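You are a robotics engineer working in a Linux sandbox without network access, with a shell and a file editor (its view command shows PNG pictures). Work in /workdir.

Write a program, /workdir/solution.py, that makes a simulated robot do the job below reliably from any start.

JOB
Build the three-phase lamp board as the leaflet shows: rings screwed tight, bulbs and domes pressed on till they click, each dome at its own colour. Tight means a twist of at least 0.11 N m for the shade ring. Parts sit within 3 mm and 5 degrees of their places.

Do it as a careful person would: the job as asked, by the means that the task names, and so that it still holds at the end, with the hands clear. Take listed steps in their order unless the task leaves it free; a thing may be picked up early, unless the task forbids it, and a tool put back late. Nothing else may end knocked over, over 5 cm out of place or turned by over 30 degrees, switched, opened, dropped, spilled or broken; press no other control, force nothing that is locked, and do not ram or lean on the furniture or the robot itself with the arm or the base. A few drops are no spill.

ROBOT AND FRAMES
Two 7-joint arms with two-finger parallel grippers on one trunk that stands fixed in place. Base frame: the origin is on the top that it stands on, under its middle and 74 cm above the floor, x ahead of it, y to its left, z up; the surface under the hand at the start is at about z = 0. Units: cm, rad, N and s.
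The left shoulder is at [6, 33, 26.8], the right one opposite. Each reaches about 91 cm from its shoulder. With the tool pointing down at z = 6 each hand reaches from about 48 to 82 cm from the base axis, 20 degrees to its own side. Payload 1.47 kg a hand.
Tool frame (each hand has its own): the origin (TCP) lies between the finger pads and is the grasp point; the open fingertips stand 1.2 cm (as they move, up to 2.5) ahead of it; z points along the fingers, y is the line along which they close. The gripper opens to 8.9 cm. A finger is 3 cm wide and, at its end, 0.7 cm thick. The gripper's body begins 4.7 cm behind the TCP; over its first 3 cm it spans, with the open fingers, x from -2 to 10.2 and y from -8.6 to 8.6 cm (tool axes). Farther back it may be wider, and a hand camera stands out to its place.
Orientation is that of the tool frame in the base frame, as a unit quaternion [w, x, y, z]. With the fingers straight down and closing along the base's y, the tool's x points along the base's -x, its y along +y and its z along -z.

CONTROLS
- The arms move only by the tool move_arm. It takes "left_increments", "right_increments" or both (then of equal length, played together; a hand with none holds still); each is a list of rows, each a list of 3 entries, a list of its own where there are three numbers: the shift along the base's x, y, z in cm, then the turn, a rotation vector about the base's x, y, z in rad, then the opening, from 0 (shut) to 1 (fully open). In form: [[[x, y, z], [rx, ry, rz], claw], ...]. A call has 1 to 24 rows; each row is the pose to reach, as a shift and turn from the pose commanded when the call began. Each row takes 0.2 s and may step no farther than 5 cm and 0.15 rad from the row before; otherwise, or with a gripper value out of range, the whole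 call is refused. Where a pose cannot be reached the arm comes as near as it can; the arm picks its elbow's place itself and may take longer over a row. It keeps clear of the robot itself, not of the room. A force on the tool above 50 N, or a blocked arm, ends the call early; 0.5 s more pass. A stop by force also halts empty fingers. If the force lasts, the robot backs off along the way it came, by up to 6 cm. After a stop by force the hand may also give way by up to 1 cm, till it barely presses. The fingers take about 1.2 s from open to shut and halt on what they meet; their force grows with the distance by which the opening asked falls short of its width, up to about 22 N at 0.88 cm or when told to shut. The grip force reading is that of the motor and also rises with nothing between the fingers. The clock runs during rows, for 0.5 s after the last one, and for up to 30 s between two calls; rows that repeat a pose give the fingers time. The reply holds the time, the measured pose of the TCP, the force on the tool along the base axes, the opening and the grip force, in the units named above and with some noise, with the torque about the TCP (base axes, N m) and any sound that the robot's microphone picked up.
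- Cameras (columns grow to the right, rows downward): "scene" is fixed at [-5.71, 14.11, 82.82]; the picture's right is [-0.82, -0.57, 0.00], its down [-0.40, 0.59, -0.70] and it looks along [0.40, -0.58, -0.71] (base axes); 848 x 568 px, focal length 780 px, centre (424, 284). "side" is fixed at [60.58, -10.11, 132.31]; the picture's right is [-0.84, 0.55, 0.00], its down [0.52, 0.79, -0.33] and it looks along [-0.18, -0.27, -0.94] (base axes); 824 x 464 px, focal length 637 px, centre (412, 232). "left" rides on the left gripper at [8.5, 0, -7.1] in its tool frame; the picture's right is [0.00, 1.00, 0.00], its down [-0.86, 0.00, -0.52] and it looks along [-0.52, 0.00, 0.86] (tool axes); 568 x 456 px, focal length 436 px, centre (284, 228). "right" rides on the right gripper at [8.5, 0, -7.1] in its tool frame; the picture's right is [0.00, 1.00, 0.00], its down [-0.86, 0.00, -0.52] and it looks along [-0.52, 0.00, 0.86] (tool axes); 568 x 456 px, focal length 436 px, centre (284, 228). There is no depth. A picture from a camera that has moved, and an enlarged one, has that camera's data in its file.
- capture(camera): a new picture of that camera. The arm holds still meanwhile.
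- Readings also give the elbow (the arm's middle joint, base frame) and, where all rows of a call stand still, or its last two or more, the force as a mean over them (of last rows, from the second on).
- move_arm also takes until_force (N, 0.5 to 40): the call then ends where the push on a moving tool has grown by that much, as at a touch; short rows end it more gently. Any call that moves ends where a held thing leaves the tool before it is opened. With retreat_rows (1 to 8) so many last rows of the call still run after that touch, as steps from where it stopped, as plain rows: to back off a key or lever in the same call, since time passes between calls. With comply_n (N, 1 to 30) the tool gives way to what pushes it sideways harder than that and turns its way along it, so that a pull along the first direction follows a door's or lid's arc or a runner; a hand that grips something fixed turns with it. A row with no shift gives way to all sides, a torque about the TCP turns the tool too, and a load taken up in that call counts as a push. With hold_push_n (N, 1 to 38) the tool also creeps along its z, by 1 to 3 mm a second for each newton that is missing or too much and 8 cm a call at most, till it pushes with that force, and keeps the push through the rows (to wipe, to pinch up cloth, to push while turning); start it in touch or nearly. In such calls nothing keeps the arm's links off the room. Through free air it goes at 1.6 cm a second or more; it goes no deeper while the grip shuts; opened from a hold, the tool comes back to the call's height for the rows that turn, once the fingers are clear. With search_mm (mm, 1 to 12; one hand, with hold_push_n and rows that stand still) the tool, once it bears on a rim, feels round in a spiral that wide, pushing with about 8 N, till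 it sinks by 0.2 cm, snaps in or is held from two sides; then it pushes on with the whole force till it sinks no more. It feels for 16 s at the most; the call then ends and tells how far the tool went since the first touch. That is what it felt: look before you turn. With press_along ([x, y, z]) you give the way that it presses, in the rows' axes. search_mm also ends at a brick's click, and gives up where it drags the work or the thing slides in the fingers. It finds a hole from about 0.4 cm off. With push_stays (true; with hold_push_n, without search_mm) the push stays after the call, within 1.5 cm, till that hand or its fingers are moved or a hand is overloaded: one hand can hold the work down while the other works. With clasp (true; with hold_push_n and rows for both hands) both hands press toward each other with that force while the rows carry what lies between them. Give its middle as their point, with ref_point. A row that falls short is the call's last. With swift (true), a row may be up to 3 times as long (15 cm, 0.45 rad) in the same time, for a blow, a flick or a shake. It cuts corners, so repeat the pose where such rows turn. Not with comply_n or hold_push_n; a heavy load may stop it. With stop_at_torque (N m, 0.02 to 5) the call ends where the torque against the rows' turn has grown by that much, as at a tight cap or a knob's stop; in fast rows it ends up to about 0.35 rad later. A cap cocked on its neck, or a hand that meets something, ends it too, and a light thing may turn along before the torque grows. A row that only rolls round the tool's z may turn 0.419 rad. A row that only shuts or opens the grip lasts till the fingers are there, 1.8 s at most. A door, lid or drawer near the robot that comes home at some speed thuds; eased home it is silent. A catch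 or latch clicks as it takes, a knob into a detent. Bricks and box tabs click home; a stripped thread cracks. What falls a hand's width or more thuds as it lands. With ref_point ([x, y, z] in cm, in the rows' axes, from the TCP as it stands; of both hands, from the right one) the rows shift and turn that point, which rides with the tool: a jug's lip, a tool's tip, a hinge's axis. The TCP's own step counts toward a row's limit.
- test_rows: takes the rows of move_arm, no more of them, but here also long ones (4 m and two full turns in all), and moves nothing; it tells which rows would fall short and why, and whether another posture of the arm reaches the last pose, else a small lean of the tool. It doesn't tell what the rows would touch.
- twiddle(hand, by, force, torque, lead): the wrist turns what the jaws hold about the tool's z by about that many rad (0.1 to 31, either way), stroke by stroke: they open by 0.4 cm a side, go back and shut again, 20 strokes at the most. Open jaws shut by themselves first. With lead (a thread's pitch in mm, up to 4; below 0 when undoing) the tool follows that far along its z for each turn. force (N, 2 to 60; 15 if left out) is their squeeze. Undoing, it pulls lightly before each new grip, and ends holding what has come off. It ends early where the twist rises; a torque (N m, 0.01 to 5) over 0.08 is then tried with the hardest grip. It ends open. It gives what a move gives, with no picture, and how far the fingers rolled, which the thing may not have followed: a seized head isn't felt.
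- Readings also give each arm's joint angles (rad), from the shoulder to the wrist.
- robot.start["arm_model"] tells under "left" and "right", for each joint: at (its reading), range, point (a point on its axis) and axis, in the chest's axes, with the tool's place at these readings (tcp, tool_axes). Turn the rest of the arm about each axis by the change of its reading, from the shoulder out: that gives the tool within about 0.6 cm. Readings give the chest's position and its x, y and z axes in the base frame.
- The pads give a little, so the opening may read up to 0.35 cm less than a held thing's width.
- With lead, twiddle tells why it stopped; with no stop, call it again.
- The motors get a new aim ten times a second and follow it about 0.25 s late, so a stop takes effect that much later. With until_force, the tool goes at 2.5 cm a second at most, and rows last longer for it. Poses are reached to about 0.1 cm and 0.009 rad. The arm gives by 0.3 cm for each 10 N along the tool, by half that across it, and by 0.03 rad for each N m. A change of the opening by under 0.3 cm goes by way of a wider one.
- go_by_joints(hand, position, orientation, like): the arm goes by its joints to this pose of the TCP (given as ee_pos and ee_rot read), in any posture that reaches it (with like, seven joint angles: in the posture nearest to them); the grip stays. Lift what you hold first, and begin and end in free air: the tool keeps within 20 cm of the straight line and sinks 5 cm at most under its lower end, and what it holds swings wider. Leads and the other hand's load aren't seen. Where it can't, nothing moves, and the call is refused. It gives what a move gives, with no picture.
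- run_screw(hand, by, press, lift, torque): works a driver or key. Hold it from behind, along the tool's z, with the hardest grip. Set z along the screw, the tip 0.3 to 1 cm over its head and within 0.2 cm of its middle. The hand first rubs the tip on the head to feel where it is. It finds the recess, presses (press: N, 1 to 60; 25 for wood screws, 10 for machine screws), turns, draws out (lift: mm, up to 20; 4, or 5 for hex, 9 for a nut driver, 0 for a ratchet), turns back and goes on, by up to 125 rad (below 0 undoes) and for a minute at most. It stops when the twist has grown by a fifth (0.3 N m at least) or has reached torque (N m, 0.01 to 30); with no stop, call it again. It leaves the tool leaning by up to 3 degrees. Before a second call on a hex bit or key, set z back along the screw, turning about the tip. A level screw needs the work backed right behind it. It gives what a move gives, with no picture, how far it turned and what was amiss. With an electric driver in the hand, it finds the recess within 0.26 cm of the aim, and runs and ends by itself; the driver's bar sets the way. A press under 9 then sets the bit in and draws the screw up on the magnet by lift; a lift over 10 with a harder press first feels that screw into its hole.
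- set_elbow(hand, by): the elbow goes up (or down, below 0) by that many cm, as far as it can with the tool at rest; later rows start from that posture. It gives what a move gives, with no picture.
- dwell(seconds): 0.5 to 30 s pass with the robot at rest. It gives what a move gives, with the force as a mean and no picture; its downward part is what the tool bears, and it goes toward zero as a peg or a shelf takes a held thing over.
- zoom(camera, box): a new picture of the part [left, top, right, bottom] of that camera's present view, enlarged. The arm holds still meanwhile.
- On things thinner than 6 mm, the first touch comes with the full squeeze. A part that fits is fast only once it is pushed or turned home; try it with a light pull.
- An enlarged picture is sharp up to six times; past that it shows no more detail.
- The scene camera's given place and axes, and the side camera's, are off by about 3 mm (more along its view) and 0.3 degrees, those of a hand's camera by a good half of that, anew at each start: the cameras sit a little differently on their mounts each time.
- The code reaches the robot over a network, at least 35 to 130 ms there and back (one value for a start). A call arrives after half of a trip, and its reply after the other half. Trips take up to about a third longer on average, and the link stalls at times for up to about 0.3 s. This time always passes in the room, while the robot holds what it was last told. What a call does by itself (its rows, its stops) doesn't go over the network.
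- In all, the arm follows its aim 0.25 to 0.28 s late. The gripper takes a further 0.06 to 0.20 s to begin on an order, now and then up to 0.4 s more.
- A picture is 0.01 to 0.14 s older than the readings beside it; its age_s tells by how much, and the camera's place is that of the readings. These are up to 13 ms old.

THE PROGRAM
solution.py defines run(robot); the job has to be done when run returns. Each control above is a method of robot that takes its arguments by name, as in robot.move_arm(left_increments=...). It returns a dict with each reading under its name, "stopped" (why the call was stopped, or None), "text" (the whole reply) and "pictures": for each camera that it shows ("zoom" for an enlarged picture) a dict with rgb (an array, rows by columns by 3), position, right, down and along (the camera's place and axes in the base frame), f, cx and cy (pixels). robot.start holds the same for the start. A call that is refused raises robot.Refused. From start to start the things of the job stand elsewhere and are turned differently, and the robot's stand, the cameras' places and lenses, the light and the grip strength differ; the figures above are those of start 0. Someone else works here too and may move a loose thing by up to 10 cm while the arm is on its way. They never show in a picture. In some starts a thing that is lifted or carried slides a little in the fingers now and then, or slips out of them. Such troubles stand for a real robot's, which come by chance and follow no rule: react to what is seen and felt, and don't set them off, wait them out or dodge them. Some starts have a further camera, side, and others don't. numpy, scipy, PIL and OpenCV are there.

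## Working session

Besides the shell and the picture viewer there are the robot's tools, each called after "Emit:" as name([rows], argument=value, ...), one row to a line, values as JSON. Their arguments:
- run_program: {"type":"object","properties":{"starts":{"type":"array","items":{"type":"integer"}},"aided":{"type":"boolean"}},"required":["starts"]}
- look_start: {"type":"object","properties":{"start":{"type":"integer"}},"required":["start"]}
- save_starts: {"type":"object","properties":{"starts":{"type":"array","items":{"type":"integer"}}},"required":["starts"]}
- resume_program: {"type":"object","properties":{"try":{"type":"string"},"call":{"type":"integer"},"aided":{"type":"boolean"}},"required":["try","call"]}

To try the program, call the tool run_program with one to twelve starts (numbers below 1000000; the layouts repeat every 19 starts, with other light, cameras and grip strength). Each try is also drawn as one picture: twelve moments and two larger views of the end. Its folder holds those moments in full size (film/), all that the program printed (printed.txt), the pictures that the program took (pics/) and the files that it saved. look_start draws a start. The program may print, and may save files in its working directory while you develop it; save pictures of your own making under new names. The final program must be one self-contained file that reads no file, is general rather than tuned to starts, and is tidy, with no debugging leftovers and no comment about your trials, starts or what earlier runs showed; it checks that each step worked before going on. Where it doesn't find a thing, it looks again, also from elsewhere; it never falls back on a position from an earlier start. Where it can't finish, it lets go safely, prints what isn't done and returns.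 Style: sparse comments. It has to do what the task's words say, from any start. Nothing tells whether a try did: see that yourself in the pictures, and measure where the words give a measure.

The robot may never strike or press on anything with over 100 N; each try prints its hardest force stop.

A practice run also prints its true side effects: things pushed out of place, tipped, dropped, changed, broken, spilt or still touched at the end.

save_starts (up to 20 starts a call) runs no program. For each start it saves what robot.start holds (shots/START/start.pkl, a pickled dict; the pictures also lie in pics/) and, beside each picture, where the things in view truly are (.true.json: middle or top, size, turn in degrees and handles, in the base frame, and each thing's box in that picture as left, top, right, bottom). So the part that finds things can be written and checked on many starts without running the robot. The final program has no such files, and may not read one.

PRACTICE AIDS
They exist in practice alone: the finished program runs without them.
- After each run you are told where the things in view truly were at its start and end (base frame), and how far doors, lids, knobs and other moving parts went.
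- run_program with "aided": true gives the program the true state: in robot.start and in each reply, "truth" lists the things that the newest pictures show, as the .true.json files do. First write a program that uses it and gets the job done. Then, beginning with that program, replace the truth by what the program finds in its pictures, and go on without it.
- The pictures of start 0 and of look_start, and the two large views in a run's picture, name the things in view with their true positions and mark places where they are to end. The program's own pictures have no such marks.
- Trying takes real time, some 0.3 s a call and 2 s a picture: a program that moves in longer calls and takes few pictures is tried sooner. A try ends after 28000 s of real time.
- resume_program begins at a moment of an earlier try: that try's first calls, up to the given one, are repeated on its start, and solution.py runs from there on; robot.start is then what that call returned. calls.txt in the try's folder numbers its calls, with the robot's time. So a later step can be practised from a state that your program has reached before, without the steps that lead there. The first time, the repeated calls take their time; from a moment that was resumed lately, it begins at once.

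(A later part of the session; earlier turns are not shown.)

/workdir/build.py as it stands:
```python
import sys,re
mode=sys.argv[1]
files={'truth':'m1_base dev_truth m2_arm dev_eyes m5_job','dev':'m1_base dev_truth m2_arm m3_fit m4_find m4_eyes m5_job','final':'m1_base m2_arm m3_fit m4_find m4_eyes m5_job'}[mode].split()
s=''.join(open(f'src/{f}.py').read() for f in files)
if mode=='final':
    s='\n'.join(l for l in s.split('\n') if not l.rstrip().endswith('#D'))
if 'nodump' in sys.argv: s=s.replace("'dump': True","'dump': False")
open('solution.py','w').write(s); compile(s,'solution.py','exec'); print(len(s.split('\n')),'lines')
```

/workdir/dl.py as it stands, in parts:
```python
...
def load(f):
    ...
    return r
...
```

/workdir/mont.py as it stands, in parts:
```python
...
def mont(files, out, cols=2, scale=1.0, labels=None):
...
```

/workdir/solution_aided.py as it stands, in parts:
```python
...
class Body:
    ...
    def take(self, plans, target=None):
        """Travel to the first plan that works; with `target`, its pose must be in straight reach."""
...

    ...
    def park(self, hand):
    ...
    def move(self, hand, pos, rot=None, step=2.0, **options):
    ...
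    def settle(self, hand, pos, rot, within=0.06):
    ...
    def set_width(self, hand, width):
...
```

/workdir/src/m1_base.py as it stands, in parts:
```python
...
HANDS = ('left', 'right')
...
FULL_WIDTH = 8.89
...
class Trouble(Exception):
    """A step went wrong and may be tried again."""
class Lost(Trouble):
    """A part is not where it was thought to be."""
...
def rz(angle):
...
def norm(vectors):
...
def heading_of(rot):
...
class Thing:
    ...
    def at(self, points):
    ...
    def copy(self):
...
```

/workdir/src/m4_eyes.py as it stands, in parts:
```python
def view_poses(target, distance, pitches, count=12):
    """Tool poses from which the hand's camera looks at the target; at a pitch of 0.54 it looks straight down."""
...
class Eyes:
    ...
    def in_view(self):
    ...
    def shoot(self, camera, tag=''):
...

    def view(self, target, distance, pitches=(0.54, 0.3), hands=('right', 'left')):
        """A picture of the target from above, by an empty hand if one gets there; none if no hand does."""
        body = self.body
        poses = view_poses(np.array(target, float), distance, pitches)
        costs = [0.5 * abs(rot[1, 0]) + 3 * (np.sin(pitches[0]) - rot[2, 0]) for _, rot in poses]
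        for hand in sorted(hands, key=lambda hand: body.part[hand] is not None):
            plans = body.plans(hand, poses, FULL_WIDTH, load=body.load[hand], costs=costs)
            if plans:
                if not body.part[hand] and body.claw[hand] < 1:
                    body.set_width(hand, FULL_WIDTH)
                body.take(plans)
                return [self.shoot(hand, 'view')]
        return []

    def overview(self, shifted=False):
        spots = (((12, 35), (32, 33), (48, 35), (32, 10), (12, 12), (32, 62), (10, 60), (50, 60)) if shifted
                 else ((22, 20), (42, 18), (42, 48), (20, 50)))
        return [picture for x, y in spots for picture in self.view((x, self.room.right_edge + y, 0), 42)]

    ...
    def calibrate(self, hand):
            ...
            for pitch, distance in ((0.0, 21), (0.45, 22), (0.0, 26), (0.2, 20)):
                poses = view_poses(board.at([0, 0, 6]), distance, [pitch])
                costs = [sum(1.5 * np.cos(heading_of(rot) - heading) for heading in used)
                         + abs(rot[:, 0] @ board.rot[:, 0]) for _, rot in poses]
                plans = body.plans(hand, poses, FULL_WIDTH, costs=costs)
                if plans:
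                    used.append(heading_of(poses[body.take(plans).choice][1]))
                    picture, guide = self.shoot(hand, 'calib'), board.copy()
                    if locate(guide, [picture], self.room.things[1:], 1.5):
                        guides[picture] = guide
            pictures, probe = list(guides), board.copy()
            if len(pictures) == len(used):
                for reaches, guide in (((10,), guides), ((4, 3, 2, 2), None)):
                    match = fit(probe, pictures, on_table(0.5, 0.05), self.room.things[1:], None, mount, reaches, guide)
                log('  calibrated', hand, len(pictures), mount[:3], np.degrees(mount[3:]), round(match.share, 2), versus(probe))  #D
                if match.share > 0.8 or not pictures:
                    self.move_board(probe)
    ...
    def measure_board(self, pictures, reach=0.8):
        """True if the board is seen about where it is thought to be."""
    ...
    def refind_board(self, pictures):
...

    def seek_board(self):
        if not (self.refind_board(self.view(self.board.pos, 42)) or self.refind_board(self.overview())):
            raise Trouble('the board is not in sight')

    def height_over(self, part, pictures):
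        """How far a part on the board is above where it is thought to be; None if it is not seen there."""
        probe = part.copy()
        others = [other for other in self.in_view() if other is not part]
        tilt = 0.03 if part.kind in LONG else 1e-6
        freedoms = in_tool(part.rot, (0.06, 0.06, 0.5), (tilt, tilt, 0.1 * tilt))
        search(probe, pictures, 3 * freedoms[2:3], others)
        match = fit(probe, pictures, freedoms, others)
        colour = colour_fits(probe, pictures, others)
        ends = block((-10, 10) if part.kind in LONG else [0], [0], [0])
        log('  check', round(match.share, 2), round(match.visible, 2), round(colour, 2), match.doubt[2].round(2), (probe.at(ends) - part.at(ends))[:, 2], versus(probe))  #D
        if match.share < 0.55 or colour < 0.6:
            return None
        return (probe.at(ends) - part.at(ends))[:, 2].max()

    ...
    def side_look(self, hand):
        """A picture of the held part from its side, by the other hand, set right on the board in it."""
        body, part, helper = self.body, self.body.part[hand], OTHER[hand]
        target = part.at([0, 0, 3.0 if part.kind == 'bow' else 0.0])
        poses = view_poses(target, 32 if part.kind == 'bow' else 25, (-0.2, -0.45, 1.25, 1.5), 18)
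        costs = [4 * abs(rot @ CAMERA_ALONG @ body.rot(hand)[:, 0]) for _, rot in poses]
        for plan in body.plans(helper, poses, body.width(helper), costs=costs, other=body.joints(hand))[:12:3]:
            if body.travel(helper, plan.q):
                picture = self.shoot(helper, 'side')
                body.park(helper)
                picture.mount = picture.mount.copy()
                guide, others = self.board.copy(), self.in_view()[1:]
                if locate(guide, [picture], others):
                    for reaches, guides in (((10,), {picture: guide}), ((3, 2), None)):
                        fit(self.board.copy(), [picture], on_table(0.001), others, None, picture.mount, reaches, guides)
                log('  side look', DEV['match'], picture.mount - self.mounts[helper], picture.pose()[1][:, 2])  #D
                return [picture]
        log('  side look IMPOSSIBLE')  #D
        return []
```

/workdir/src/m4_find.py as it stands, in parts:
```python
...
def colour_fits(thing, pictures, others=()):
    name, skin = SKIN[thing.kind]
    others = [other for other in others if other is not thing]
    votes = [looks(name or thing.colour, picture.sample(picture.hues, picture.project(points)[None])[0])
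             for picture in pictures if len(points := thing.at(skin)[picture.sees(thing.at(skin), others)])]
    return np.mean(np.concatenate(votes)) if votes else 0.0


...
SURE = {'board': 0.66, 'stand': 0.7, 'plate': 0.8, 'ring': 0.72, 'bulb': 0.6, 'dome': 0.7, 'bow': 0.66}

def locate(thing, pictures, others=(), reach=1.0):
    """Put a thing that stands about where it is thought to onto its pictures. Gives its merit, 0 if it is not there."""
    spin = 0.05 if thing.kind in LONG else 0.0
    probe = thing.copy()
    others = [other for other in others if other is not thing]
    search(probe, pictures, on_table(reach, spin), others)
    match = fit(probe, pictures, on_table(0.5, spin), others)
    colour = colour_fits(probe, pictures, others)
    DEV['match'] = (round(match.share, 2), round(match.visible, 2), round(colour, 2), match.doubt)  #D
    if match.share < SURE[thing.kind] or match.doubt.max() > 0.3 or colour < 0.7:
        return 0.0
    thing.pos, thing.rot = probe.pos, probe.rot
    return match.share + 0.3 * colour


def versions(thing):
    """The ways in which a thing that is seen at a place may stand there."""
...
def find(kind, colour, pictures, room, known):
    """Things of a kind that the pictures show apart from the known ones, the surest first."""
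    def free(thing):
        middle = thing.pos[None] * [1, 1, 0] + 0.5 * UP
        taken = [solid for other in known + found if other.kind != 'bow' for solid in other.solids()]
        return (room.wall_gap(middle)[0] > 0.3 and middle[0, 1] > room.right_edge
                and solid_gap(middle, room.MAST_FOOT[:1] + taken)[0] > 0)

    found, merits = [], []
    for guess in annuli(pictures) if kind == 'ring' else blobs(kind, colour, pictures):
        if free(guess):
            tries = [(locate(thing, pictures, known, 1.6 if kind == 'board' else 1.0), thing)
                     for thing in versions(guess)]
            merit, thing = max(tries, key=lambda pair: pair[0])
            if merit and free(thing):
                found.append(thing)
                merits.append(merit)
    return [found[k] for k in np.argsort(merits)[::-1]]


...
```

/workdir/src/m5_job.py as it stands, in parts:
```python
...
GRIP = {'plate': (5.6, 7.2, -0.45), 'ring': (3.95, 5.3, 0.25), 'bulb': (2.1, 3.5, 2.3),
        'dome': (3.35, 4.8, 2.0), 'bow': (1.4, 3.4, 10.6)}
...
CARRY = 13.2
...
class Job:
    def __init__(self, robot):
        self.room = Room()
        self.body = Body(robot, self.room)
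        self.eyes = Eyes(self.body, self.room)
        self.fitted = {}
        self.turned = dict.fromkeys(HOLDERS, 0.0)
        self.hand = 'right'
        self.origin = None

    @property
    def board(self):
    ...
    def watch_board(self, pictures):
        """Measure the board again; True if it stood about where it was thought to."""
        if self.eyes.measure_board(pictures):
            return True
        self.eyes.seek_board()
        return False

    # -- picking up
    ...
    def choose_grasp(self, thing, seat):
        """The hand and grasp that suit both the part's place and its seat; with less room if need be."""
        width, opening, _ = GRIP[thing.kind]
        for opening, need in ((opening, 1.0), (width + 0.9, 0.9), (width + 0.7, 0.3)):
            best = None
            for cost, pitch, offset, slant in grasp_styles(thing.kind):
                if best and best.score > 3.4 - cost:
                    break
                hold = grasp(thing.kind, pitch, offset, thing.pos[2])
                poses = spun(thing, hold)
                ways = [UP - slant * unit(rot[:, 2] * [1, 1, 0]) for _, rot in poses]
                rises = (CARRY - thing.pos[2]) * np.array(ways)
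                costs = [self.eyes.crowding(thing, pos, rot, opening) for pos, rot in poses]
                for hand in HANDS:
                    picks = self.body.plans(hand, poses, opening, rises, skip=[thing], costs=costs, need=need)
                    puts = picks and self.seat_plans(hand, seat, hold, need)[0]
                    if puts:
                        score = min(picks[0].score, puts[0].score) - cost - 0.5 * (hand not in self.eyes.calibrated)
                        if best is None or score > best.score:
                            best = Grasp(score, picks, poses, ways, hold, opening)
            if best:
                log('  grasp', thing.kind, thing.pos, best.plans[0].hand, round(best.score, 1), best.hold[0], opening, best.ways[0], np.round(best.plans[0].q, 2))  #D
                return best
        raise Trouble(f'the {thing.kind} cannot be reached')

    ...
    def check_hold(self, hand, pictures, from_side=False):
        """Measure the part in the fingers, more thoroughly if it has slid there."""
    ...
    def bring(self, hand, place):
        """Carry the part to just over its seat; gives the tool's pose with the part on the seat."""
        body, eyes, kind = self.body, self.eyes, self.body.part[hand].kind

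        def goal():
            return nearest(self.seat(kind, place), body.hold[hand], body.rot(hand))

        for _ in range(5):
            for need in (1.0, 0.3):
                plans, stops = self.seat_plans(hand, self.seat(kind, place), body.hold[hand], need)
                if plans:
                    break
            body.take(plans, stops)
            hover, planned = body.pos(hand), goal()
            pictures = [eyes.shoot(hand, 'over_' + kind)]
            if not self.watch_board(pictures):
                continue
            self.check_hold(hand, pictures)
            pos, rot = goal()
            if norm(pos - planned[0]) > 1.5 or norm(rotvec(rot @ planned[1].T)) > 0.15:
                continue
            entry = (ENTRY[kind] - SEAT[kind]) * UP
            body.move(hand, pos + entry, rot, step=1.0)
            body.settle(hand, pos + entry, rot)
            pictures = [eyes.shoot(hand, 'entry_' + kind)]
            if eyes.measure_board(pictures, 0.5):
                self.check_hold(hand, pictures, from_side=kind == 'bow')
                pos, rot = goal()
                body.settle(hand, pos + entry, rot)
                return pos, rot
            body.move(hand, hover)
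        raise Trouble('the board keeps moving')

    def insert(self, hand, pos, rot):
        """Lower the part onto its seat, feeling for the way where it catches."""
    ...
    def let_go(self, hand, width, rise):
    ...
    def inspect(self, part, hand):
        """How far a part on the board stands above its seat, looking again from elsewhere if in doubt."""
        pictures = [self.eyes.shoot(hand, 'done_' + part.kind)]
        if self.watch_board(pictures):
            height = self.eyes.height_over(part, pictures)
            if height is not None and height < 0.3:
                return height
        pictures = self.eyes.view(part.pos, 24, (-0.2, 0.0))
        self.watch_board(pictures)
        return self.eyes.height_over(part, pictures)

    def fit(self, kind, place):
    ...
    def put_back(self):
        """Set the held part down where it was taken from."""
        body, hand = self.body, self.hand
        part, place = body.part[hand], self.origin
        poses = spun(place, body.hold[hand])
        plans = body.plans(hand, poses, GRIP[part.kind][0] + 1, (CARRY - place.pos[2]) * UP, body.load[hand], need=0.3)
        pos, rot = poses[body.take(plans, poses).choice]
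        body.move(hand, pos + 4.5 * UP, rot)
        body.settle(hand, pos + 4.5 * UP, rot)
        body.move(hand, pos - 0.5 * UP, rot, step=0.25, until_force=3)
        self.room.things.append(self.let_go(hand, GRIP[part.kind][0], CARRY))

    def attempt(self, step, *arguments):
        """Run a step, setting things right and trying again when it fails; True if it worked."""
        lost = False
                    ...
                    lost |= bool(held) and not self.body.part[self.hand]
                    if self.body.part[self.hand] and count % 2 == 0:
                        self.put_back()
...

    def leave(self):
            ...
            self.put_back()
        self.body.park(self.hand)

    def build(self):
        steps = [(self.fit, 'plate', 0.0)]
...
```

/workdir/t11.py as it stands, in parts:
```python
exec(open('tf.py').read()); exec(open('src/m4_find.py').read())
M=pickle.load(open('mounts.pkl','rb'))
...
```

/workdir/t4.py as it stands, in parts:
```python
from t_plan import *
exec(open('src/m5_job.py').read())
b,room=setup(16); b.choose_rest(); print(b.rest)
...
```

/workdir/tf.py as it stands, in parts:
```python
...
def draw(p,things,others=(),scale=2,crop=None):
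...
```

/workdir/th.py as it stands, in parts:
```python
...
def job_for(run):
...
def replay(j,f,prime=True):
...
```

View /workdir/v/a.png

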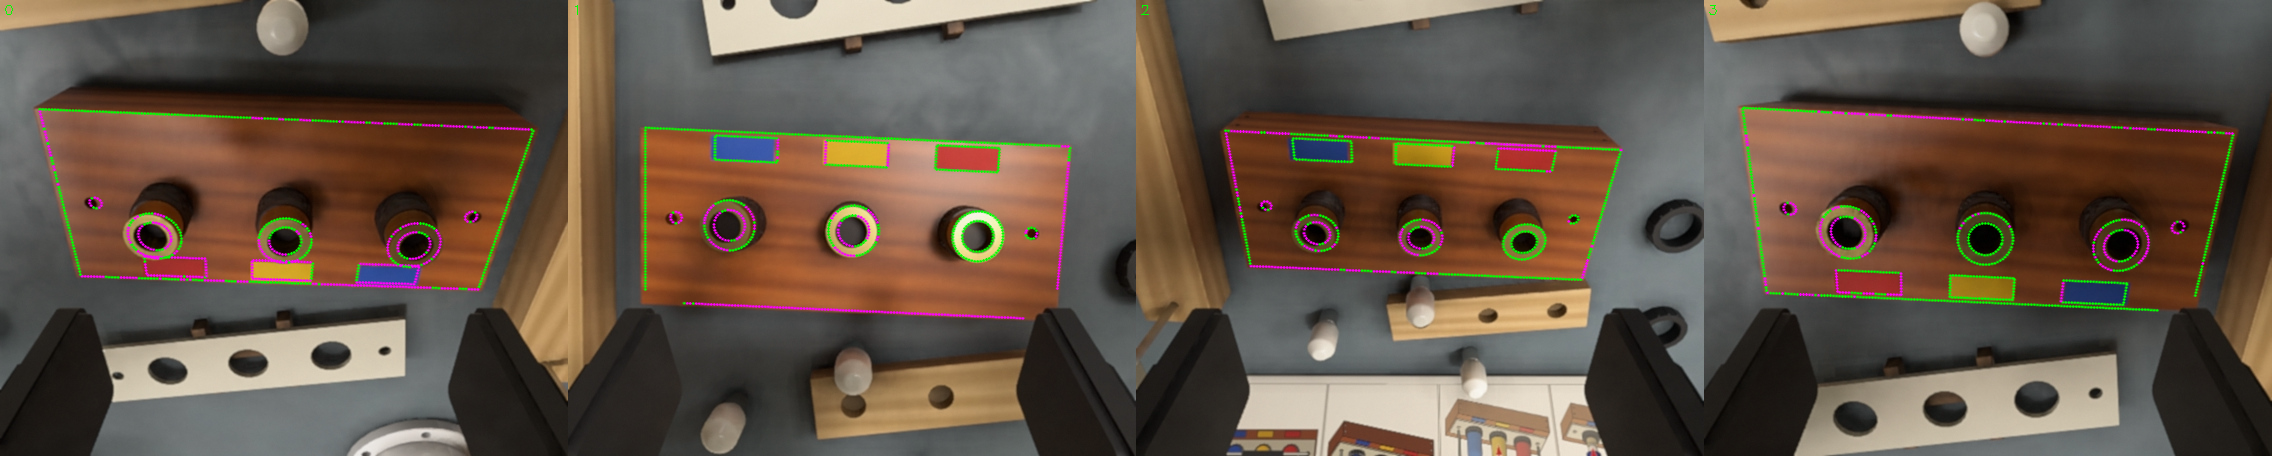

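```bash
cd /workdir && python3 - <<'EOF'
s=open('src/m4_find.py').read()
s=s.replace("return np.mean(np.concatenate(votes)) if votes else 0.0","return np.mean(np.concatenate(votes)) if votes else 1.0")
s=s.replace("def locate(thing, pictures, others=(), reach=1.0):","def locate(thing, pictures, others=(), reach=1.0, strict=1.0):")
s=s.replace("(round(match.share, 2), round(match.visible, 2), round(colour, 2), match.doubt)","np.array([match.share, match.visible, colour, match.doubt.max()])")
s=s.replace("if match.share < SURE[thing.kind] or","if match.share < strict * SURE[thing.kind] or")
s=s.replace("""tries = [(locate(thing, pictures, known, 1.6 if kind == 'board' else 1.0), thing)
                     for thing in versions(guess)]""","""reach, strict = (1.6, 0.7) if kind == 'board' else (1.0, 1.0)
            tries = [(locate(thing, pictures, known, reach, strict), thing) for thing in versions(guess)]""")
open('src/m4_find.py','w').write(s)

s=open('src/m4_eyes.py').read()
s=s.replace("locate(guide, [picture], self.room.things[1:], 1.5):","locate(guide, [picture], self.room.things[1:], 1.5, 0.5):")
s=s.replace("if locate(guide, [picture], others):","if locate(guide, [picture], others, strict=0.5):")
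old=s[s.index("    def view(self"):s.index("    def overview")]
new='''    def view(self, target, distance, pitches=(0.54, 0.3)):
        """A picture of the target from above, if a hand gets there. A hand that holds a part takes it itself."""
        body = self.body
        poses = view_poses(np.array(target, float), distance, pitches)
        costs = [0.5 * abs(rot[1, 0]) + 3 * (np.sin(pitches[0]) - rot[2, 0]) for _, rot in poses]
        for hand in [hand for hand in HANDS if body.part[hand]] or ('right', 'left'):
            plans = body.plans(hand, poses, FULL_WIDTH, load=body.load[hand], costs=costs)
            if plans:
                if not body.part[hand] and body.claw[hand] < 1:
                    body.set_width(hand, FULL_WIDTH)
                body.take(plans)
                return [self.shoot(hand, 'view')]
        return []

'''
s=s.replace(old,new)
old=s[s.index("    def seek_board"):s.index("    def height_over")]
new='''    def seek_board(self):
        if any(self.body.part.values()):
            found = self.refind_board(self.view(self.board.pos, 34, (0.0, 0.3)))
        else:
            found = self.refind_board(self.view(self.board.pos, 42)) or self.refind_board(self.overview())
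        if not found:
            raise Lost('the board is not in sight')

'''
s=s.replace(old,new)
open('src/m4_eyes.py','w').write(s)

s=open('src/m5_job.py').read()
s=s.replace('''        """Measure the board again; True if it stood about where it was thought to."""
        if self.eyes.measure_board(pictures):
            return True
        self.eyes.seek_board()
        return False
''','''        """Measure the board again; False if the hand had to go and look for it."""
        if self.eyes.measure_board(pictures) or self.confirmed:
            self.confirmed = False
            return True
        before = self.board.copy()
        self.eyes.seek_board()
        self.confirmed = norm(self.board.at([10, 0, 0]) - before.at([10, 0, 0])) < 0.4
        return False
''')
s=s.replace("        self.origin = None\n","        self.origin = None\n        self.confirmed = False\n")
s=s.replace('''        pictures = self.eyes.view(part.pos, 24, (-0.2, 0.0))
        self.watch_board(pictures)
''','''        pictures = self.eyes.view(part.pos, 24, (-0.2, 0.0))
        self.watch_board(pictures)
        self.confirmed = False
''')
old=s[s.index("            pictures = [eyes.shoot(hand, 'entry_'"):s.index("        raise Trouble('the board keeps moving')\n\n    def insert")]
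new='''            pictures = [eyes.shoot(hand, 'entry_' + kind)]
            if eyes.measure_board(pictures, 0.5) or attempt:
                self.check_hold(hand, pictures, from_side=kind == 'bow')
                pos, rot = goal()
                body.settle(hand, pos + entry, rot)
                return pos, rot
            body.move(hand, hover)
'''
s=s.replace(old,new).replace("        for _ in range(5):\n            for need","        for attempt in range(5):\n            for need")
s=s.replace('''        self.room.things.append(self.let_go(hand, GRIP[part.kind][0], CARRY))
''','''        self.let_go(hand, GRIP[part.kind][0], CARRY)
        self.room.things.append(Thing(part.kind, place.pos, rz(heading_of(place.rot)), part.colour))
''')
s=s.replace("if self.body.part[self.hand] and count % 2 == 0:","if self.body.part[self.hand] and (lost or count % 2 == 0):")
s=s.replace("""        self.body.park(self.hand)

""","""        for hand in HANDS:
            self.body.park(hand)

""")
open('src/m5_job.py','w').write(s)
EOF
python3 build.py dev; grep -n -B4 -A3 'another posture' runs/024_start3/log.txt | cut -c1-200
```

```text
1857 lines
131-[285 475s]   stock ring [12.46 -7.75  0.  ] yaw 0.0 tilt 0.0 | err [-0.04 -0.15  0.  ] yaw -9.0 tilt 0
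132-[285 475s]   stock ring [45.93  1.13  0.  ] yaw 0.0 tilt 0.0 | err [-0.17 -0.07  0.  ] yaw -117.0 tilt 0
133-[285 475s]   stock ring [28.01 -1.91  0.  ] yaw 0.0 tilt 0.0 | err [-0.09 -0.11  0.  ] yaw 53.0 tilt 0
134-[285 475s]   stock bow [ 34.25 -40.56   0.45] yaw 170.2 tilt 0.0 | err [ 0.05 -0.06  0.  ] yaw -10.0 tilt 0
135:[311 510s] TROUBLE the arm took another posture than planned
136-[324 529s]   board (np.float64(0.9), 0.59, np.float64(1.0), array([0.02, 0.02, 0.03])) moved [ 0.   -0.02  0.  ] board [ 35.11 -22.07   0.  ] yaw -93.2 tilt 0.0 | err [ 0.01 -0.07 -0.  ] yaw -94.0
137-[324 529s]   stock MISSING  plate 1
138-[324 529s]   stock stand [ 34.2  -40.61   0.  ] yaw 170.3 tilt 0.0
```

Emit:
run_program(starts=[3,8,10,12], aided=true)

```text
start 3: the program ran to its end; ended at 1359 s after 941 calls; force stops 0; side effects: none; picture: runs/025_start3/film.png
truly, at the start (base frame, cm): lamp board middle [35.1, -22.0, 3.5], turned -94.0 degrees; front plate middle [19.7, -18.5, 1.4], turned -87.0 degrees; guard bow middle [34.2, -40.5, 6.6], turned -10.0 degrees; shade ring middle [12.5, -7.6, 0.6], turned -9.0 degrees; push-in bulb middle [50.7, -12.7, 2.3], turned -117.0 degrees; red lamp dome middle [40.2, 8.6, 2.9], turned 128.0 degrees; shade ring middle [28.1, -1.8, 0.6], turned 53.0 degrees; push-in bulb middle [50.5, -18.1, 2.3], turned -95.0 degrees; yellow lamp dome middle [55.0, 8.1, 2.9], turned -153.0 degrees; shade ring middle [46.1, 1.2, 0.6], turned -117.0 degrees; push-in bulb middle [43.2, -22.2, 2.3], turned 180.0 degrees; blue lamp dome middle [22.3, 5.1, 2.9], turned -99.0 degrees; guard stand middle [34.2, -40.5, 1.8], turned -10.0 degrees; lamp board leaflet middle [63.4, -19.5, 13.3], turned -90.0 degrees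; bulb block middle [45.6, -17.3, 0.7], turned -85.0 degrees; fan regulator middle [45.0, 24.3, 2.0], turned -90.0 degrees
truly, at the end (base frame, cm): lamp board middle [35.6, -22.8, 3.5], turned -95.0 degrees; front plate middle [35.7, -22.7, 4.2], turned -95.0 degrees; guard bow middle [34.8, -22.6, 4.7], turned 85.0 degrees; shade ring middle [35.1, -28.7, 5.0], turned -5.0 degrees; push-in bulb middle [35.1, -28.7, 8.0], turned -137.0 degrees; red lamp dome middle [36.2, -16.8, 8.6], turned 107.0 degrees; shade ring middle [36.2, -16.8, 5.0], turned 34.0 degrees; push-in bulb middle [35.6, -22.8, 8.0], turned -116.0 degrees; yellow lamp dome middle [35.6, -22.8, 8.6], turned 134.0 degrees; shade ring middle [35.6, -22.8, 5.0], turned -153.0 degrees; push-in bulb middle [36.2, -16.8, 8.0], turned 175.0 degrees; blue lamp dome middle [35.1, -28.7, 8.6], turned -107.0 degrees
Trying again: the bow is not on its seat
Trying again: no  bow is in sight
Trying again: no  bow is in sight
Trying again: no  bow is in sight
Trying again: no  bow is in sight
Trying again: no  bow is in sight
Trying again: no  bow is in sight
Trying again: no  bow is in sight
Not done: fit the bow at +0 cm along the board

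start 8: the program ran to its end; ended at 856 s after 545 calls; force stops 0; side effects: none; picture: runs/025_start8/film.png
truly, at the start (base frame, cm): lamp board middle [34.6, -21.2, 3.5], turned -93.0 degrees; front plate middle [20.7, -18.5, 1.4], turned -82.0 degrees; guard bow middle [32.7, -38.6, 6.6], turned -3.0 degrees; shade ring middle [23.1, 1.8, 0.6], turned -177.0 degrees; push-in bulb middle [51.0, -16.7, 2.3], turned 12.0 degrees; red lamp dome middle [35.0, 9.8, 2.9], turned 34.0 degrees; shade ring middle [37.6, -2.5, 0.6], turned 170.0 degrees; push-in bulb middle [43.1, -21.2, 2.3], turned -68.0 degrees; yellow lamp dome middle [45.0, 9.7, 2.9], turned 37.0 degrees; shade ring middle [47.7, -0.9, 0.6], turned 2.0 degrees; push-in bulb middle [46.6, -28.8, 2.3], turned -32.0 degrees; blue lamp dome middle [13.1, 5.6, 2.9], turned -107.0 degrees; fuse holder middle [35.5, 17.0, 0.9], turned -87.0 degrees; guard stand middle [32.7, -38.6, 1.8], turned -3.0 degrees; neon indicator middle [26.0, 17.0, 1.1], turned -94.0 degrees; bulb block middle [45.6, -15.7, 0.7], turned -84.0 degrees
truly, at the end (base frame, cm): lamp board middle [35.1, -21.3, 3.5], turned -91.0 degrees; front plate middle [35.1, -21.4, 4.2], turned -91.0 degrees; guard bow middle [35.0, -21.3, 7.7], turned 89.0 degrees; shade ring middle [35.0, -27.3, 5.0], turned -161.0 degrees; push-in bulb middle [35.0, -27.3, 8.0], turned -3.0 degrees; red lamp dome middle [35.2, -15.3, 8.6], turned 17.0 degrees; shade ring middle [35.2, -15.3, 5.0], turned 144.0 degrees; push-in bulb middle [35.2, -15.3, 8.0], turned -69.0 degrees; yellow lamp dome middle [35.1, -21.3, 8.6], turned 21.0 degrees; shade ring middle [35.1, -21.3, 5.0], turned -26.0 degrees; push-in bulb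 middle [35.1, -21.3, 8.0], turned -33.0 degrees; blue lamp dome middle [35.0, -27.3, 8.6], turned 117.0 degrees; 6 A stock carton lid middle [10.0, -66.3, 47.2], turned to -0.0 degrees (shut 0.0, open 170.0); stock carton middle [10.0, -67.0, 44.0], turned -180.0 degrees
truly, parts that move: 6 A stock carton lid turns from 0 (shut) to 170 (open) degrees: -0 at the start, -0 to -0 on the way, -0 at the end
The lamp board is built.

start 10: the program ran to its end; ended at 813 s after 548 calls; force stops 0; side effects: none; picture: runs/025_start10/film.png
truly, at the start (base frame, cm): lamp board middle [35.7, -18.7, 3.5], turned -98.0 degrees; front plate middle [23.7, -18.8, 1.4], turned -94.0 degrees; guard bow middle [25.9, -38.1, 6.6], turned -16.0 degrees; shade ring middle [22.2, 0.9, 0.6], turned -81.0 degrees; push-in bulb middle [49.5, -11.3, 2.3], turned -74.0 degrees; red lamp dome middle [25.2, 11.3, 2.9], turned 150.0 degrees; shade ring middle [31.0, -2.9, 0.6], turned -91.0 degrees; push-in bulb middle [50.1, -19.3, 2.3], turned -7.0 degrees; yellow lamp dome middle [45.7, 8.5, 2.9], turned 55.0 degrees; shade ring middle [46.4, -3.3, 0.6], turned 148.0 degrees; push-in bulb middle [49.4, -25.4, 2.3], turned -66.0 degrees; blue lamp dome middle [29.5, 5.3, 2.9], turned 18.0 degrees; fuse holder middle [35.5, 17.0, 0.9], turned -87.0 degrees; guard stand middle [25.9, -38.1, 1.8], turned -16.0 degrees; neon indicator middle [26.0, 17.0, 1.1], turned -94.0 degrees; fan regulator middle [45.0, 24.3, 2.0], turned -90.0 degrees
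truly, at the end (base frame, cm): lamp board middle [35.9, -19.2, 3.5], turned -98.0 degrees; front plate middle [35.9, -19.1, 4.2], turned -97.0 degrees; guard bow middle [36.1, -19.1, 7.7], turned 82.0 degrees; shade ring middle [35.1, -25.1, 5.0], turned -89.0 degrees; push-in bulb middle [36.7, -13.2, 8.0], turned -81.0 degrees; red lamp dome middle [36.7, -13.2, 8.6], turned 113.0 degrees; shade ring middle [36.7, -13.2, 5.0], turned -96.0 degrees; push-in bulb middle [35.9, -19.2, 8.0], turned -14.0 degrees; yellow lamp dome middle [35.9, -19.2, 8.6], turned 17.0 degrees; shade ring middle [35.9, -19.2, 5.0], turned 114.0 degrees; push-in bulb middle [35.1, -25.1, 8.0], turned -134.0 degrees; blue lamp dome middle [35.1, -25.1, 8.6], turned -21.0 degrees; 6 A stock carton lid middle [10.0, -66.3, 47.2], turned to -0.0 degrees (shut 0.0, open 170.0); stock carton middle [10.0, -67.0, 44.0], turned -180.0 degrees
truly, parts that move: 6 A stock carton lid turns from 0 (shut) to 170 (open) degrees: -0 at the start, -0 to -0 on the way, -0 at the end
The lamp board is built.

start 12: the program ran to its end; ended at 768 s after 545 calls; force stops 0; side effects: none; picture: runs/025_start12/film.png
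truly, at the start (base frame, cm): lamp board middle [34.6, -18.4, 3.5], turned -88.0 degrees; front plate middle [20.8, -16.8, 1.4], turned -105.0 degrees; guard bow middle [35.7, -37.5, 6.6], turned -7.0 degrees; shade ring middle [22.3, 2.9, 0.6], turned 116.0 degrees; push-in bulb middle [44.7, -5.4, 2.3], turned 64.0 degrees; red lamp dome middle [47.9, 2.7, 2.9], turned 81.0 degrees; shade ring middle [30.4, -0.6, 0.6], turned 87.0 degrees; push-in bulb middle [44.1, -27.7, 2.3], turned 111.0 degrees; yellow lamp dome middle [47.4, 12.7, 2.9], turned 136.0 degrees; shade ring middle [41.2, 0.1, 0.6], turned -90.0 degrees; push-in bulb middle [48.7, -29.6, 2.3], turned -29.0 degrees; blue lamp dome middle [32.1, 7.7, 2.9], turned 55.0 degrees; fuse holder middle [35.5, 17.0, 0.9], turned -87.0 degrees; fan regulator middle [45.0, 24.3, 2.0], turned -90.0 degrees; clip-in socket middle [35.5, 24.3, 0.8], turned -93.0 degrees; neon indicator middle [26.0, 17.0, 1.1], turned -94.0 degrees
truly, at the end (base frame, cm): lamp board middle [35.0, -18.7, 3.5], turned -89.0 degrees; front plate middle [34.9, -18.7, 4.2], turned -89.0 degrees; guard bow middle [34.9, -18.7, 7.7], turned 91.0 degrees; shade ring middle [35.1, -24.7, 5.0], turned 102.0 degrees; push-in bulb middle [34.9, -12.7, 8.0], turned 49.0 degrees; red lamp dome middle [34.9, -12.7, 8.6], turned 81.0 degrees; shade ring middle [34.9, -12.7, 5.0], turned 76.0 degrees; push-in bulb middle [35.0, -18.7, 8.0], turned 113.0 degrees; yellow lamp dome middle [35.0, -18.7, 8.6], turned 122.0 degrees; shade ring middle [35.0, -18.7, 5.0], turned -116.0 degrees; push-in bulb middle [35.1, -24.7, 8.0], turned -43.0 degrees; blue lamp dome middle [35.1, -24.7, 8.6], turned 11.0 degrees
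The lamp board is built.
```

```bash
cd /workdir && grep -A22 "STEP fit ('bow'" runs/025_start3/log.txt | head -26 | cut -c1-240; echo; sed -n '/STEP fit (.plate/,$p' runs/025_start10/log.txt | grep -v -E 'snug|stroke' | cut -c1-210 | awk 'NR<=36 || /bow/'
```

```text
[547 845s] STEP fit ('bow', 0.0)
[547 845s]   grasp bow [ 34.28 -40.59   0.45] right 3.1 [ 0.   0.  13.1] 3.4 [0. 0. 1.] [-0.76 -0.7   0.39  2.5   0.26  1.32 -0.35]
[557 860s]   refine [0.92 0.59 1.   0.06] bow [ 34.3  -40.55   0.45] yaw 170.3 tilt 0.0 | err [ 0.1  -0.05  0.  ] yaw -10.0 tilt 0
[559 862s]   confirm [0.97 0.38 1.   0.03] [-0.01  0.01  0.  ] bow [ 34.29 -40.55   0.45] yaw 170.2 tilt 0.0 | err [ 0.09 -0.05  0.  ] yaw -10.0 tilt 0
[561 865s]     grip [-0.04 -0.02 -0.05] F=[-0.4, -0.3, 0.1] Mz=0.01 w=1.36 z=13.5
[565 870s]   board [1.   0.42 1.   0.05] moved [-0.02  0.07  0.  ] board [ 35.62 -22.81   0.  ] yaw -95.3 tilt 0.0 | err [-0.08 -0.01 -0.  ] yaw -95.0 tilt 0
[565 870s]   hold False 0.91 0.32 [-0.03  0.01  0.09] [ 0.01 -0.02  0.08] bow [ 35.63 -22.96  13.07] yaw 84.5 tilt 0.3 | err [ 0.43 -0.04  0.02] yaw 84.0 tilt 4 BIGERR
[570 875s]   board [1.   0.36 1.   0.04] moved [0.02 0.04 0.  ] board [ 35.65 -22.77   0.  ] yaw -95.3 tilt 0.0 | err [-0.05  0.03 -0.  ] yaw -95.0 tilt 0
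[579 889s]   side look [0.96 0.58 1.   0.05] [ 0.12 -0.01  0.04  0.   -0.    0.  ] [ 0.79 -0.29 -0.54]
[579 889s]   hold True 0.86 0.35 [0.03 0.25 0.05] [-1.05 -0.01 -0.15] bow [ 35.85 -22.88   4.87] yaw 85.0 tilt 1.0 | err [ 0.55 -0.03  0.01] yaw 85.0 tilt 4 BIGERR
[581 892s]     insert [-0.07 -0.03  2.96] F=[0.6, 0.8, -0.5] Mz=0.04 w=1.36 z=17.66
[582 893s]     insert [0.1  0.   2.86] F=[0.0, 1.2, 5.9] Mz=0.0 w=1.36 z=17.56
[583 904s]        move_arm {'stopped': 'stopped in row 2 (right hand): it sank and bears again, or is held from two sides; the commanded pose is now the measured one', 'the right tool went since the first touch': [0.47, -0.3, -1.05]}
[583 904s]     insert [ 0.58 -0.31  1.81] F=[0.5, -0.3, -0.1] Mz=-0.02 w=1.36 z=16.51
[584 905s]     insert [ 0.59 -0.29  1.79] F=[-0.5, 0.1, 0.4] Mz=0.04 w=1.36 z=16.49
[585 907s]     insert [ 0.68 -0.13  1.72] F=[2.1, 0.1, 7.7] Mz=0.05 w=1.36 z=16.42
[586 913s]        move_arm {'stopped': 'stopped in row 2 (right hand): it sank and bears again, or is held from two sides; the commanded pose is now the measured one', 'the right tool went since the first touch': [-0.14, 0.22, -0.8]}
[586 913s]     insert [0.53 0.08 0.92] F=[0.0, 0.4, -1.3] Mz=0.04 w=1.36 z=15.62
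[590 917s]   board [0.88 0.45 0.75 0.05] moved [ 0.   -0.05  0.  ] board [ 35.65 -22.83   0.  ] yaw -95.3 tilt 0.0 | err [ 0.05 -0.03 -0.  ] yaw -95.0 tilt 0
[590 917s]   check 0.25 0.56 0.0 0.34 [-0.87 -0.93] bow [ 35.65 -22.83   0.6 ] yaw -95.3 tilt 0.2 | err [ 0.84 -0.24  2.05] yaw 85.0 tilt 90 BIGERR
[593 921s]   board FAILED [0.77 0.36 0.38 0.03] board [ 35.65 -22.83   0.  ] yaw -95.3 tilt 0.0 | err [ 0.05 -0.03 -0.  ] yaw -95.0 tilt 0
[596 926s]   board FAILED [0.88 0.66 0.67 0.05] board [ 35.65 -22.83   0.  ] yaw -95.3 tilt 0.0 | err [ 0.05 -0.03 -0.  ] yaw -95.0 tilt 0
[596 926s]   board FAILED [0.88 0.63 0.67 0.05] board [ 35.5 -23.    0. ] yaw -95.8 tilt 0.0 | err [-0.1 -0.2  0. ] yaw -95.0 tilt 0
--
[640 980s] STEP fit ('bow', 0.0)
[640 980s] TROUBLE no  bow is in sight

[24 43s] STEP fit ('plate', 0.0)
[24 43s]   grasp plate [ 23.71 -18.79   1.2 ] left 2.8 [0.   0.   1.71] 7.2 [0. 0. 1.] [ 1.24  0.33 -0.    1.84  0.    0.96 -0.38]
[40 76s]   calibrated left 4 [-0.02  0.04 -0.03] [-0.05  0.06 -0.03] 0.97 board [ 35.8 -18.7   0. ] yaw -98.0 tilt 0.0 | err [ 0.1  0.  -0. ] yaw -98.0 tilt 0
[43 81s]   refine [0.96 0.7  1.   0.03] plate [ 23.76 -18.74   1.2 ] yaw 86.3 tilt 0.0 | err [0.06 0.06 0.  ] yaw -94.0 tilt 0
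[45 83s]   confirm [0.97 0.59 1.   0.02] [-0.02  0.01  0.  ] plate [ 23.74 -18.73   1.2 ] yaw 86.3 tilt 0.0 | err [0.04 0.07 0.  ] yaw -94.0 tilt 0
[47 87s]     grip [ 0.01 -0.06 -0.06] F=[0.0, 0.8, 0.2] Mz=0.05 w=5.6 z=2.85
[51 91s]   board [0.97 0.13 1.   0.04] moved [-0.01 -0.02  0.  ] board [ 35.79 -18.71   0.  ] yaw -98.0 tilt 0.0 | err [ 0.09 -0.01 -0.  ] yaw -98.0 tilt 0
[51 91s]   hold False 0.81 0.45 [-0.   -0.07 -0.03] [-0.04 -0.09 -0.44] plate [ 35.85 -18.72  13.19] yaw -97.3 tilt 0.3 | err [-0.04 -0.02 -0.01] yaw -97.0 tilt 0
[56 96s]   board [0.93 0.31 1.   0.02] moved [-0.01 -0.03  0.  ] board [ 35.78 -18.74   0.  ] yaw -98.0 tilt 0.0 | err [ 0.08 -0.04 -0.  ] yaw -98.0 tilt 0
[56 96s]   hold False 0.93 0.46 [ 0.01 -0.01  0.04] [-0.04  0.01  0.38] plate [ 35.75 -18.76   7.36] yaw -98.7 tilt 0.4 | err [ 0.05  0.04 -0.04] yaw -99.0 tilt 0
[58 100s]     insert [-0.08 -0.01  1.72] F=[0.9, 0.6, -0.2] Mz=-0.03 w=5.6 z=7.38
[59 102s]     insert [-0.02  0.06  0.53] F=[-2.6, 4.4, 9.6] Mz=0.03 w=5.6 z=6.19
[63 106s]   board [0.97 0.72 1.   0.02] moved [0.02 0.02 0.  ] board [ 35.79 -18.72   0.  ] yaw -98.0 tilt 0.0 | err [ 0.09 -0.02 -0.  ] yaw -98.0 tilt 0
[63 106s]   check 0.97 0.56 1.0 0.06 [ 0.07 -0.01] plate [ 35.77 -18.67   4.03] yaw -98.0 tilt 0.3 | err [0.07 0.03 0.03] yaw -98.0 tilt 0
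[63 106s] STEP fit ('ring', -6.0)
[63 106s]   grasp ring [31.   -2.95  0.  ] left 3.6 [0.   0.   2.64] 5.3 [0. 0. 1.] [ 0.96 -0.02 -0.    2.27  0.    0.89 -0.61]
[67 110s]   refine [0.92 1.   1.   0.05] ring [31.12 -2.93  0.  ] yaw 0.0 tilt 0.0 | err [ 0.12 -0.03  0.  ] yaw -91.0 tilt 0
[70 114s]   confirm [0.93 1.   1.   0.02] [-0.12  0.07  0.  ] ring [31.   -2.85  0.  ] yaw 0.0 tilt 0.0 | err [-0.    0.05  0.  ] yaw -91.0 tilt 0
[73 118s]     grip [-0.13  0.05  0.2 ] F=[-0.3, -0.6, -0.3] Mz=0.01 w=3.99 z=2.84
[77 123s]   board [1.   0.41 1.   0.03] moved [0.01 0.   0.  ] board [ 35.8  -18.71   0.  ] yaw -98.0 tilt 0.0 | err [ 0.1  -0.01 -0.  ] yaw -98.0 tilt 0
[77 123s]   hold False 0.92 0.9 [ 0.01 -0.07 -0.01] [ 0.07  0.09 -0.01] ring [ 36.71 -12.8   13.23] yaw -83.1 tilt 0.3 | err [0.11 0.09 0.03] yaw -85.0 tilt 0
[80 126s]   board [1.   0.27 1.   0.02] moved [-0.03 -0.03  0.  ] board [ 35.77 -18.75   0.  ] yaw -97.9 tilt 0.0 | err [ 0.07 -0.05 -0.  ] yaw -98.0 tilt 0
[80 126s]   hold False 0.91 0.9 [ 0.01 -0.02  0.03] [ 0.06  0.03 -0.  ] ring [ 36.62 -12.81   7.3 ] yaw -83.1 tilt 0.4 | err [ 0.02  0.1  -0.  ] yaw -85.0 tilt 0
[81 129s]     insert [ 0.14 -0.06  0.86] F=[-0.7, -0.6, 0.9] Mz=-0.01 w=3.99 z=8.53
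[82 130s]     insert [ 0.15 -0.11  0.82] F=[0.0, 0.0, 8.2] Mz=-0.03 w=3.99 z=8.49
[83 135s]        move_arm {'stopped': 'stopped in row 2 (left hand): it sank and bears again, or is held from two sides; the commanded pose is now the measured one', 'the left tool went since the first touch': 
[83 135s]     insert [-0.02  0.11 -0.08] F=[-0.3, 0.1, 0.9] Mz=0.01 w=3.99 z=7.59
[87 139s]   board [1.   0.45 1.   0.03] moved [0.   0.05 0.  ] board [ 35.77 -18.7    0.  ] yaw -97.9 tilt 0.0 | err [ 0.07  0.   -0.  ] yaw -98.0 tilt 0
[87 139s]   check 0.95 0.9 0.78 0.15 [0.05] ring [ 36.6  -12.77   4.85] yaw -97.9 tilt 0.0 | err [0.1  0.03 0.05] yaw -85.0 tilt 0
[87 139s] STEP tighten ('ring', -6.0)
[90 141s]   board [1.   0.42 1.   0.03] moved [0.01 0.02 0.  ] board [ 35.78 -18.68   0.  ] yaw -97.9 tilt 0.0 | err [ 0.08  0.02 -0.  ] yaw -98.0 tilt 0
[138 246s]   board [0.95 0.4  1.   0.03] moved [ 0.09 -0.07  0.  ] board [ 35.87 -18.75   0.  ] yaw -98.3 tilt 0.0 | err [ 0.07  0.05 -0.  ] yaw -98.0 tilt 0
[138 246s]   check 0.97 0.87 0.79 0.16 [0.08] ring [ 36.74 -12.82   4.48] yaw -98.3 tilt 0.0 | err [ 0.14 -0.02  0.08] yaw -96.0 tilt 0
[138 246s] STEP fit ('ring', 0.0)
[138 246s]   grasp ring [46.46 -3.24  0.  ] left 3.7 [0.   0.   2.64] 5.3 [0. 0. 1.] [ 0.73  0.31 -0.    1.85  0.    0.98 -0.58]
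[141 249s]   refine [0.97 1.   1.   0.04] ring [46.46 -3.2   0.  ] yaw 0.0 tilt 0.0 | err [0.06 0.1  0.  ] yaw 148.0 tilt 0
[485 757s] STEP fit ('bow', 0.0)
[485 757s]   grasp bow [ 25.95 -38.15   0.45] right 2.8 [ 0.   0.  13.1] 3.4 [0. 0. 1.] [-0.25 -1.    0.    2.68  0.    1.46  0.03]
[489 762s]   refine [0.96 0.37 1.   0.07] bow [ 25.92 -38.11   0.45] yaw 163.6 tilt 0.0 | err [ 0.02 -0.01  0.  ] yaw -16.0 tilt 0
[491 764s]   confirm [0.97 0.31 1.   0.04] [0.01 0.   0.  ] bow [ 25.93 -38.11   0.45] yaw 163.6 tilt 0.0 | err [ 0.03 -0.01  0.  ] yaw -16.0 tilt 0
[498 774s]   hold False 0.9 0.29 [-0.   -0.    0.07] [-0.    0.01  0.35] bow [ 35.95 -19.15  13.13] yaw 82.3 tilt 0.1 | err [-0.04 -0.05 -0.02] yaw 82.0 tilt 0
[509 789s]   hold True 0.91 0.34 [-0.07  0.13 -0.01] [-0.69 -0.1  -0.14] bow [ 36.12 -19.12   4.9 ] yaw 82.2 tilt 0.9 | err [ 0.03 -0.04 -0.05] yaw 82.0 tilt 1
[517 803s]   check 0.26 0.58 1.0 0.32 [0.52 0.43] bow [ 35.95 -19.16   1.97] yaw -97.7 tilt 0.4 | err [-0.19 -0.08  0.42] yaw 82.0 tilt 2 BIGERR
[520 808s]   check 0.84 0.32 1.0 0.08 [-0.1  -0.08] bow [ 35.9  -19.17   1.41] yaw -97.6 tilt 1.1 | err [-0.08 -0.08 -0.14] yaw 82.0 tilt 2
```

```bash
cd /workdir && cat > t16.py <<'EOF'
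from th import *
run='runs/025_start3'; j=job_for(run); ims=[]
fs=sorted(glob.glob(run+'/d*_*bow.pkl')+glob.glob(run+'/d*_side.pkl'))
for f in fs:
    p=replay(j,f); b=[t for t in j.eyes.in_view() if t.kind=='bow']; ims.append(draw(p,b,j.eyes.in_view(),1)); print(f,[(t['centre'],t['tilt']) for t in p.r['truth'] if t['name']=='guard bow'])
mont(ims,'v/a.png',3)
EOF
python3 t16.py
```

```text
runs/025_start3/d016_side.pkl [([34.2, -40.5, 6.6], 0)]
runs/025_start3/d075_hover_bow.pkl [([34.2, -40.5, 6.6], 0)]
runs/025_start3/d076_low_bow.pkl [([34.2, -40.5, 6.6], 0)]
runs/025_start3/d077_over_bow.pkl [([35.2, -22.9, 19.2], 4)]
runs/025_start3/d078_entry_bow.pkl [([35.2, -22.8, 11.0], 4)]
runs/025_start3/d079_side.pkl [([35.2, -22.9, 11.1], 4)]
runs/025_start3/d080_done_bow.pkl [([34.8, -22.6, 4.7], 90)]
```

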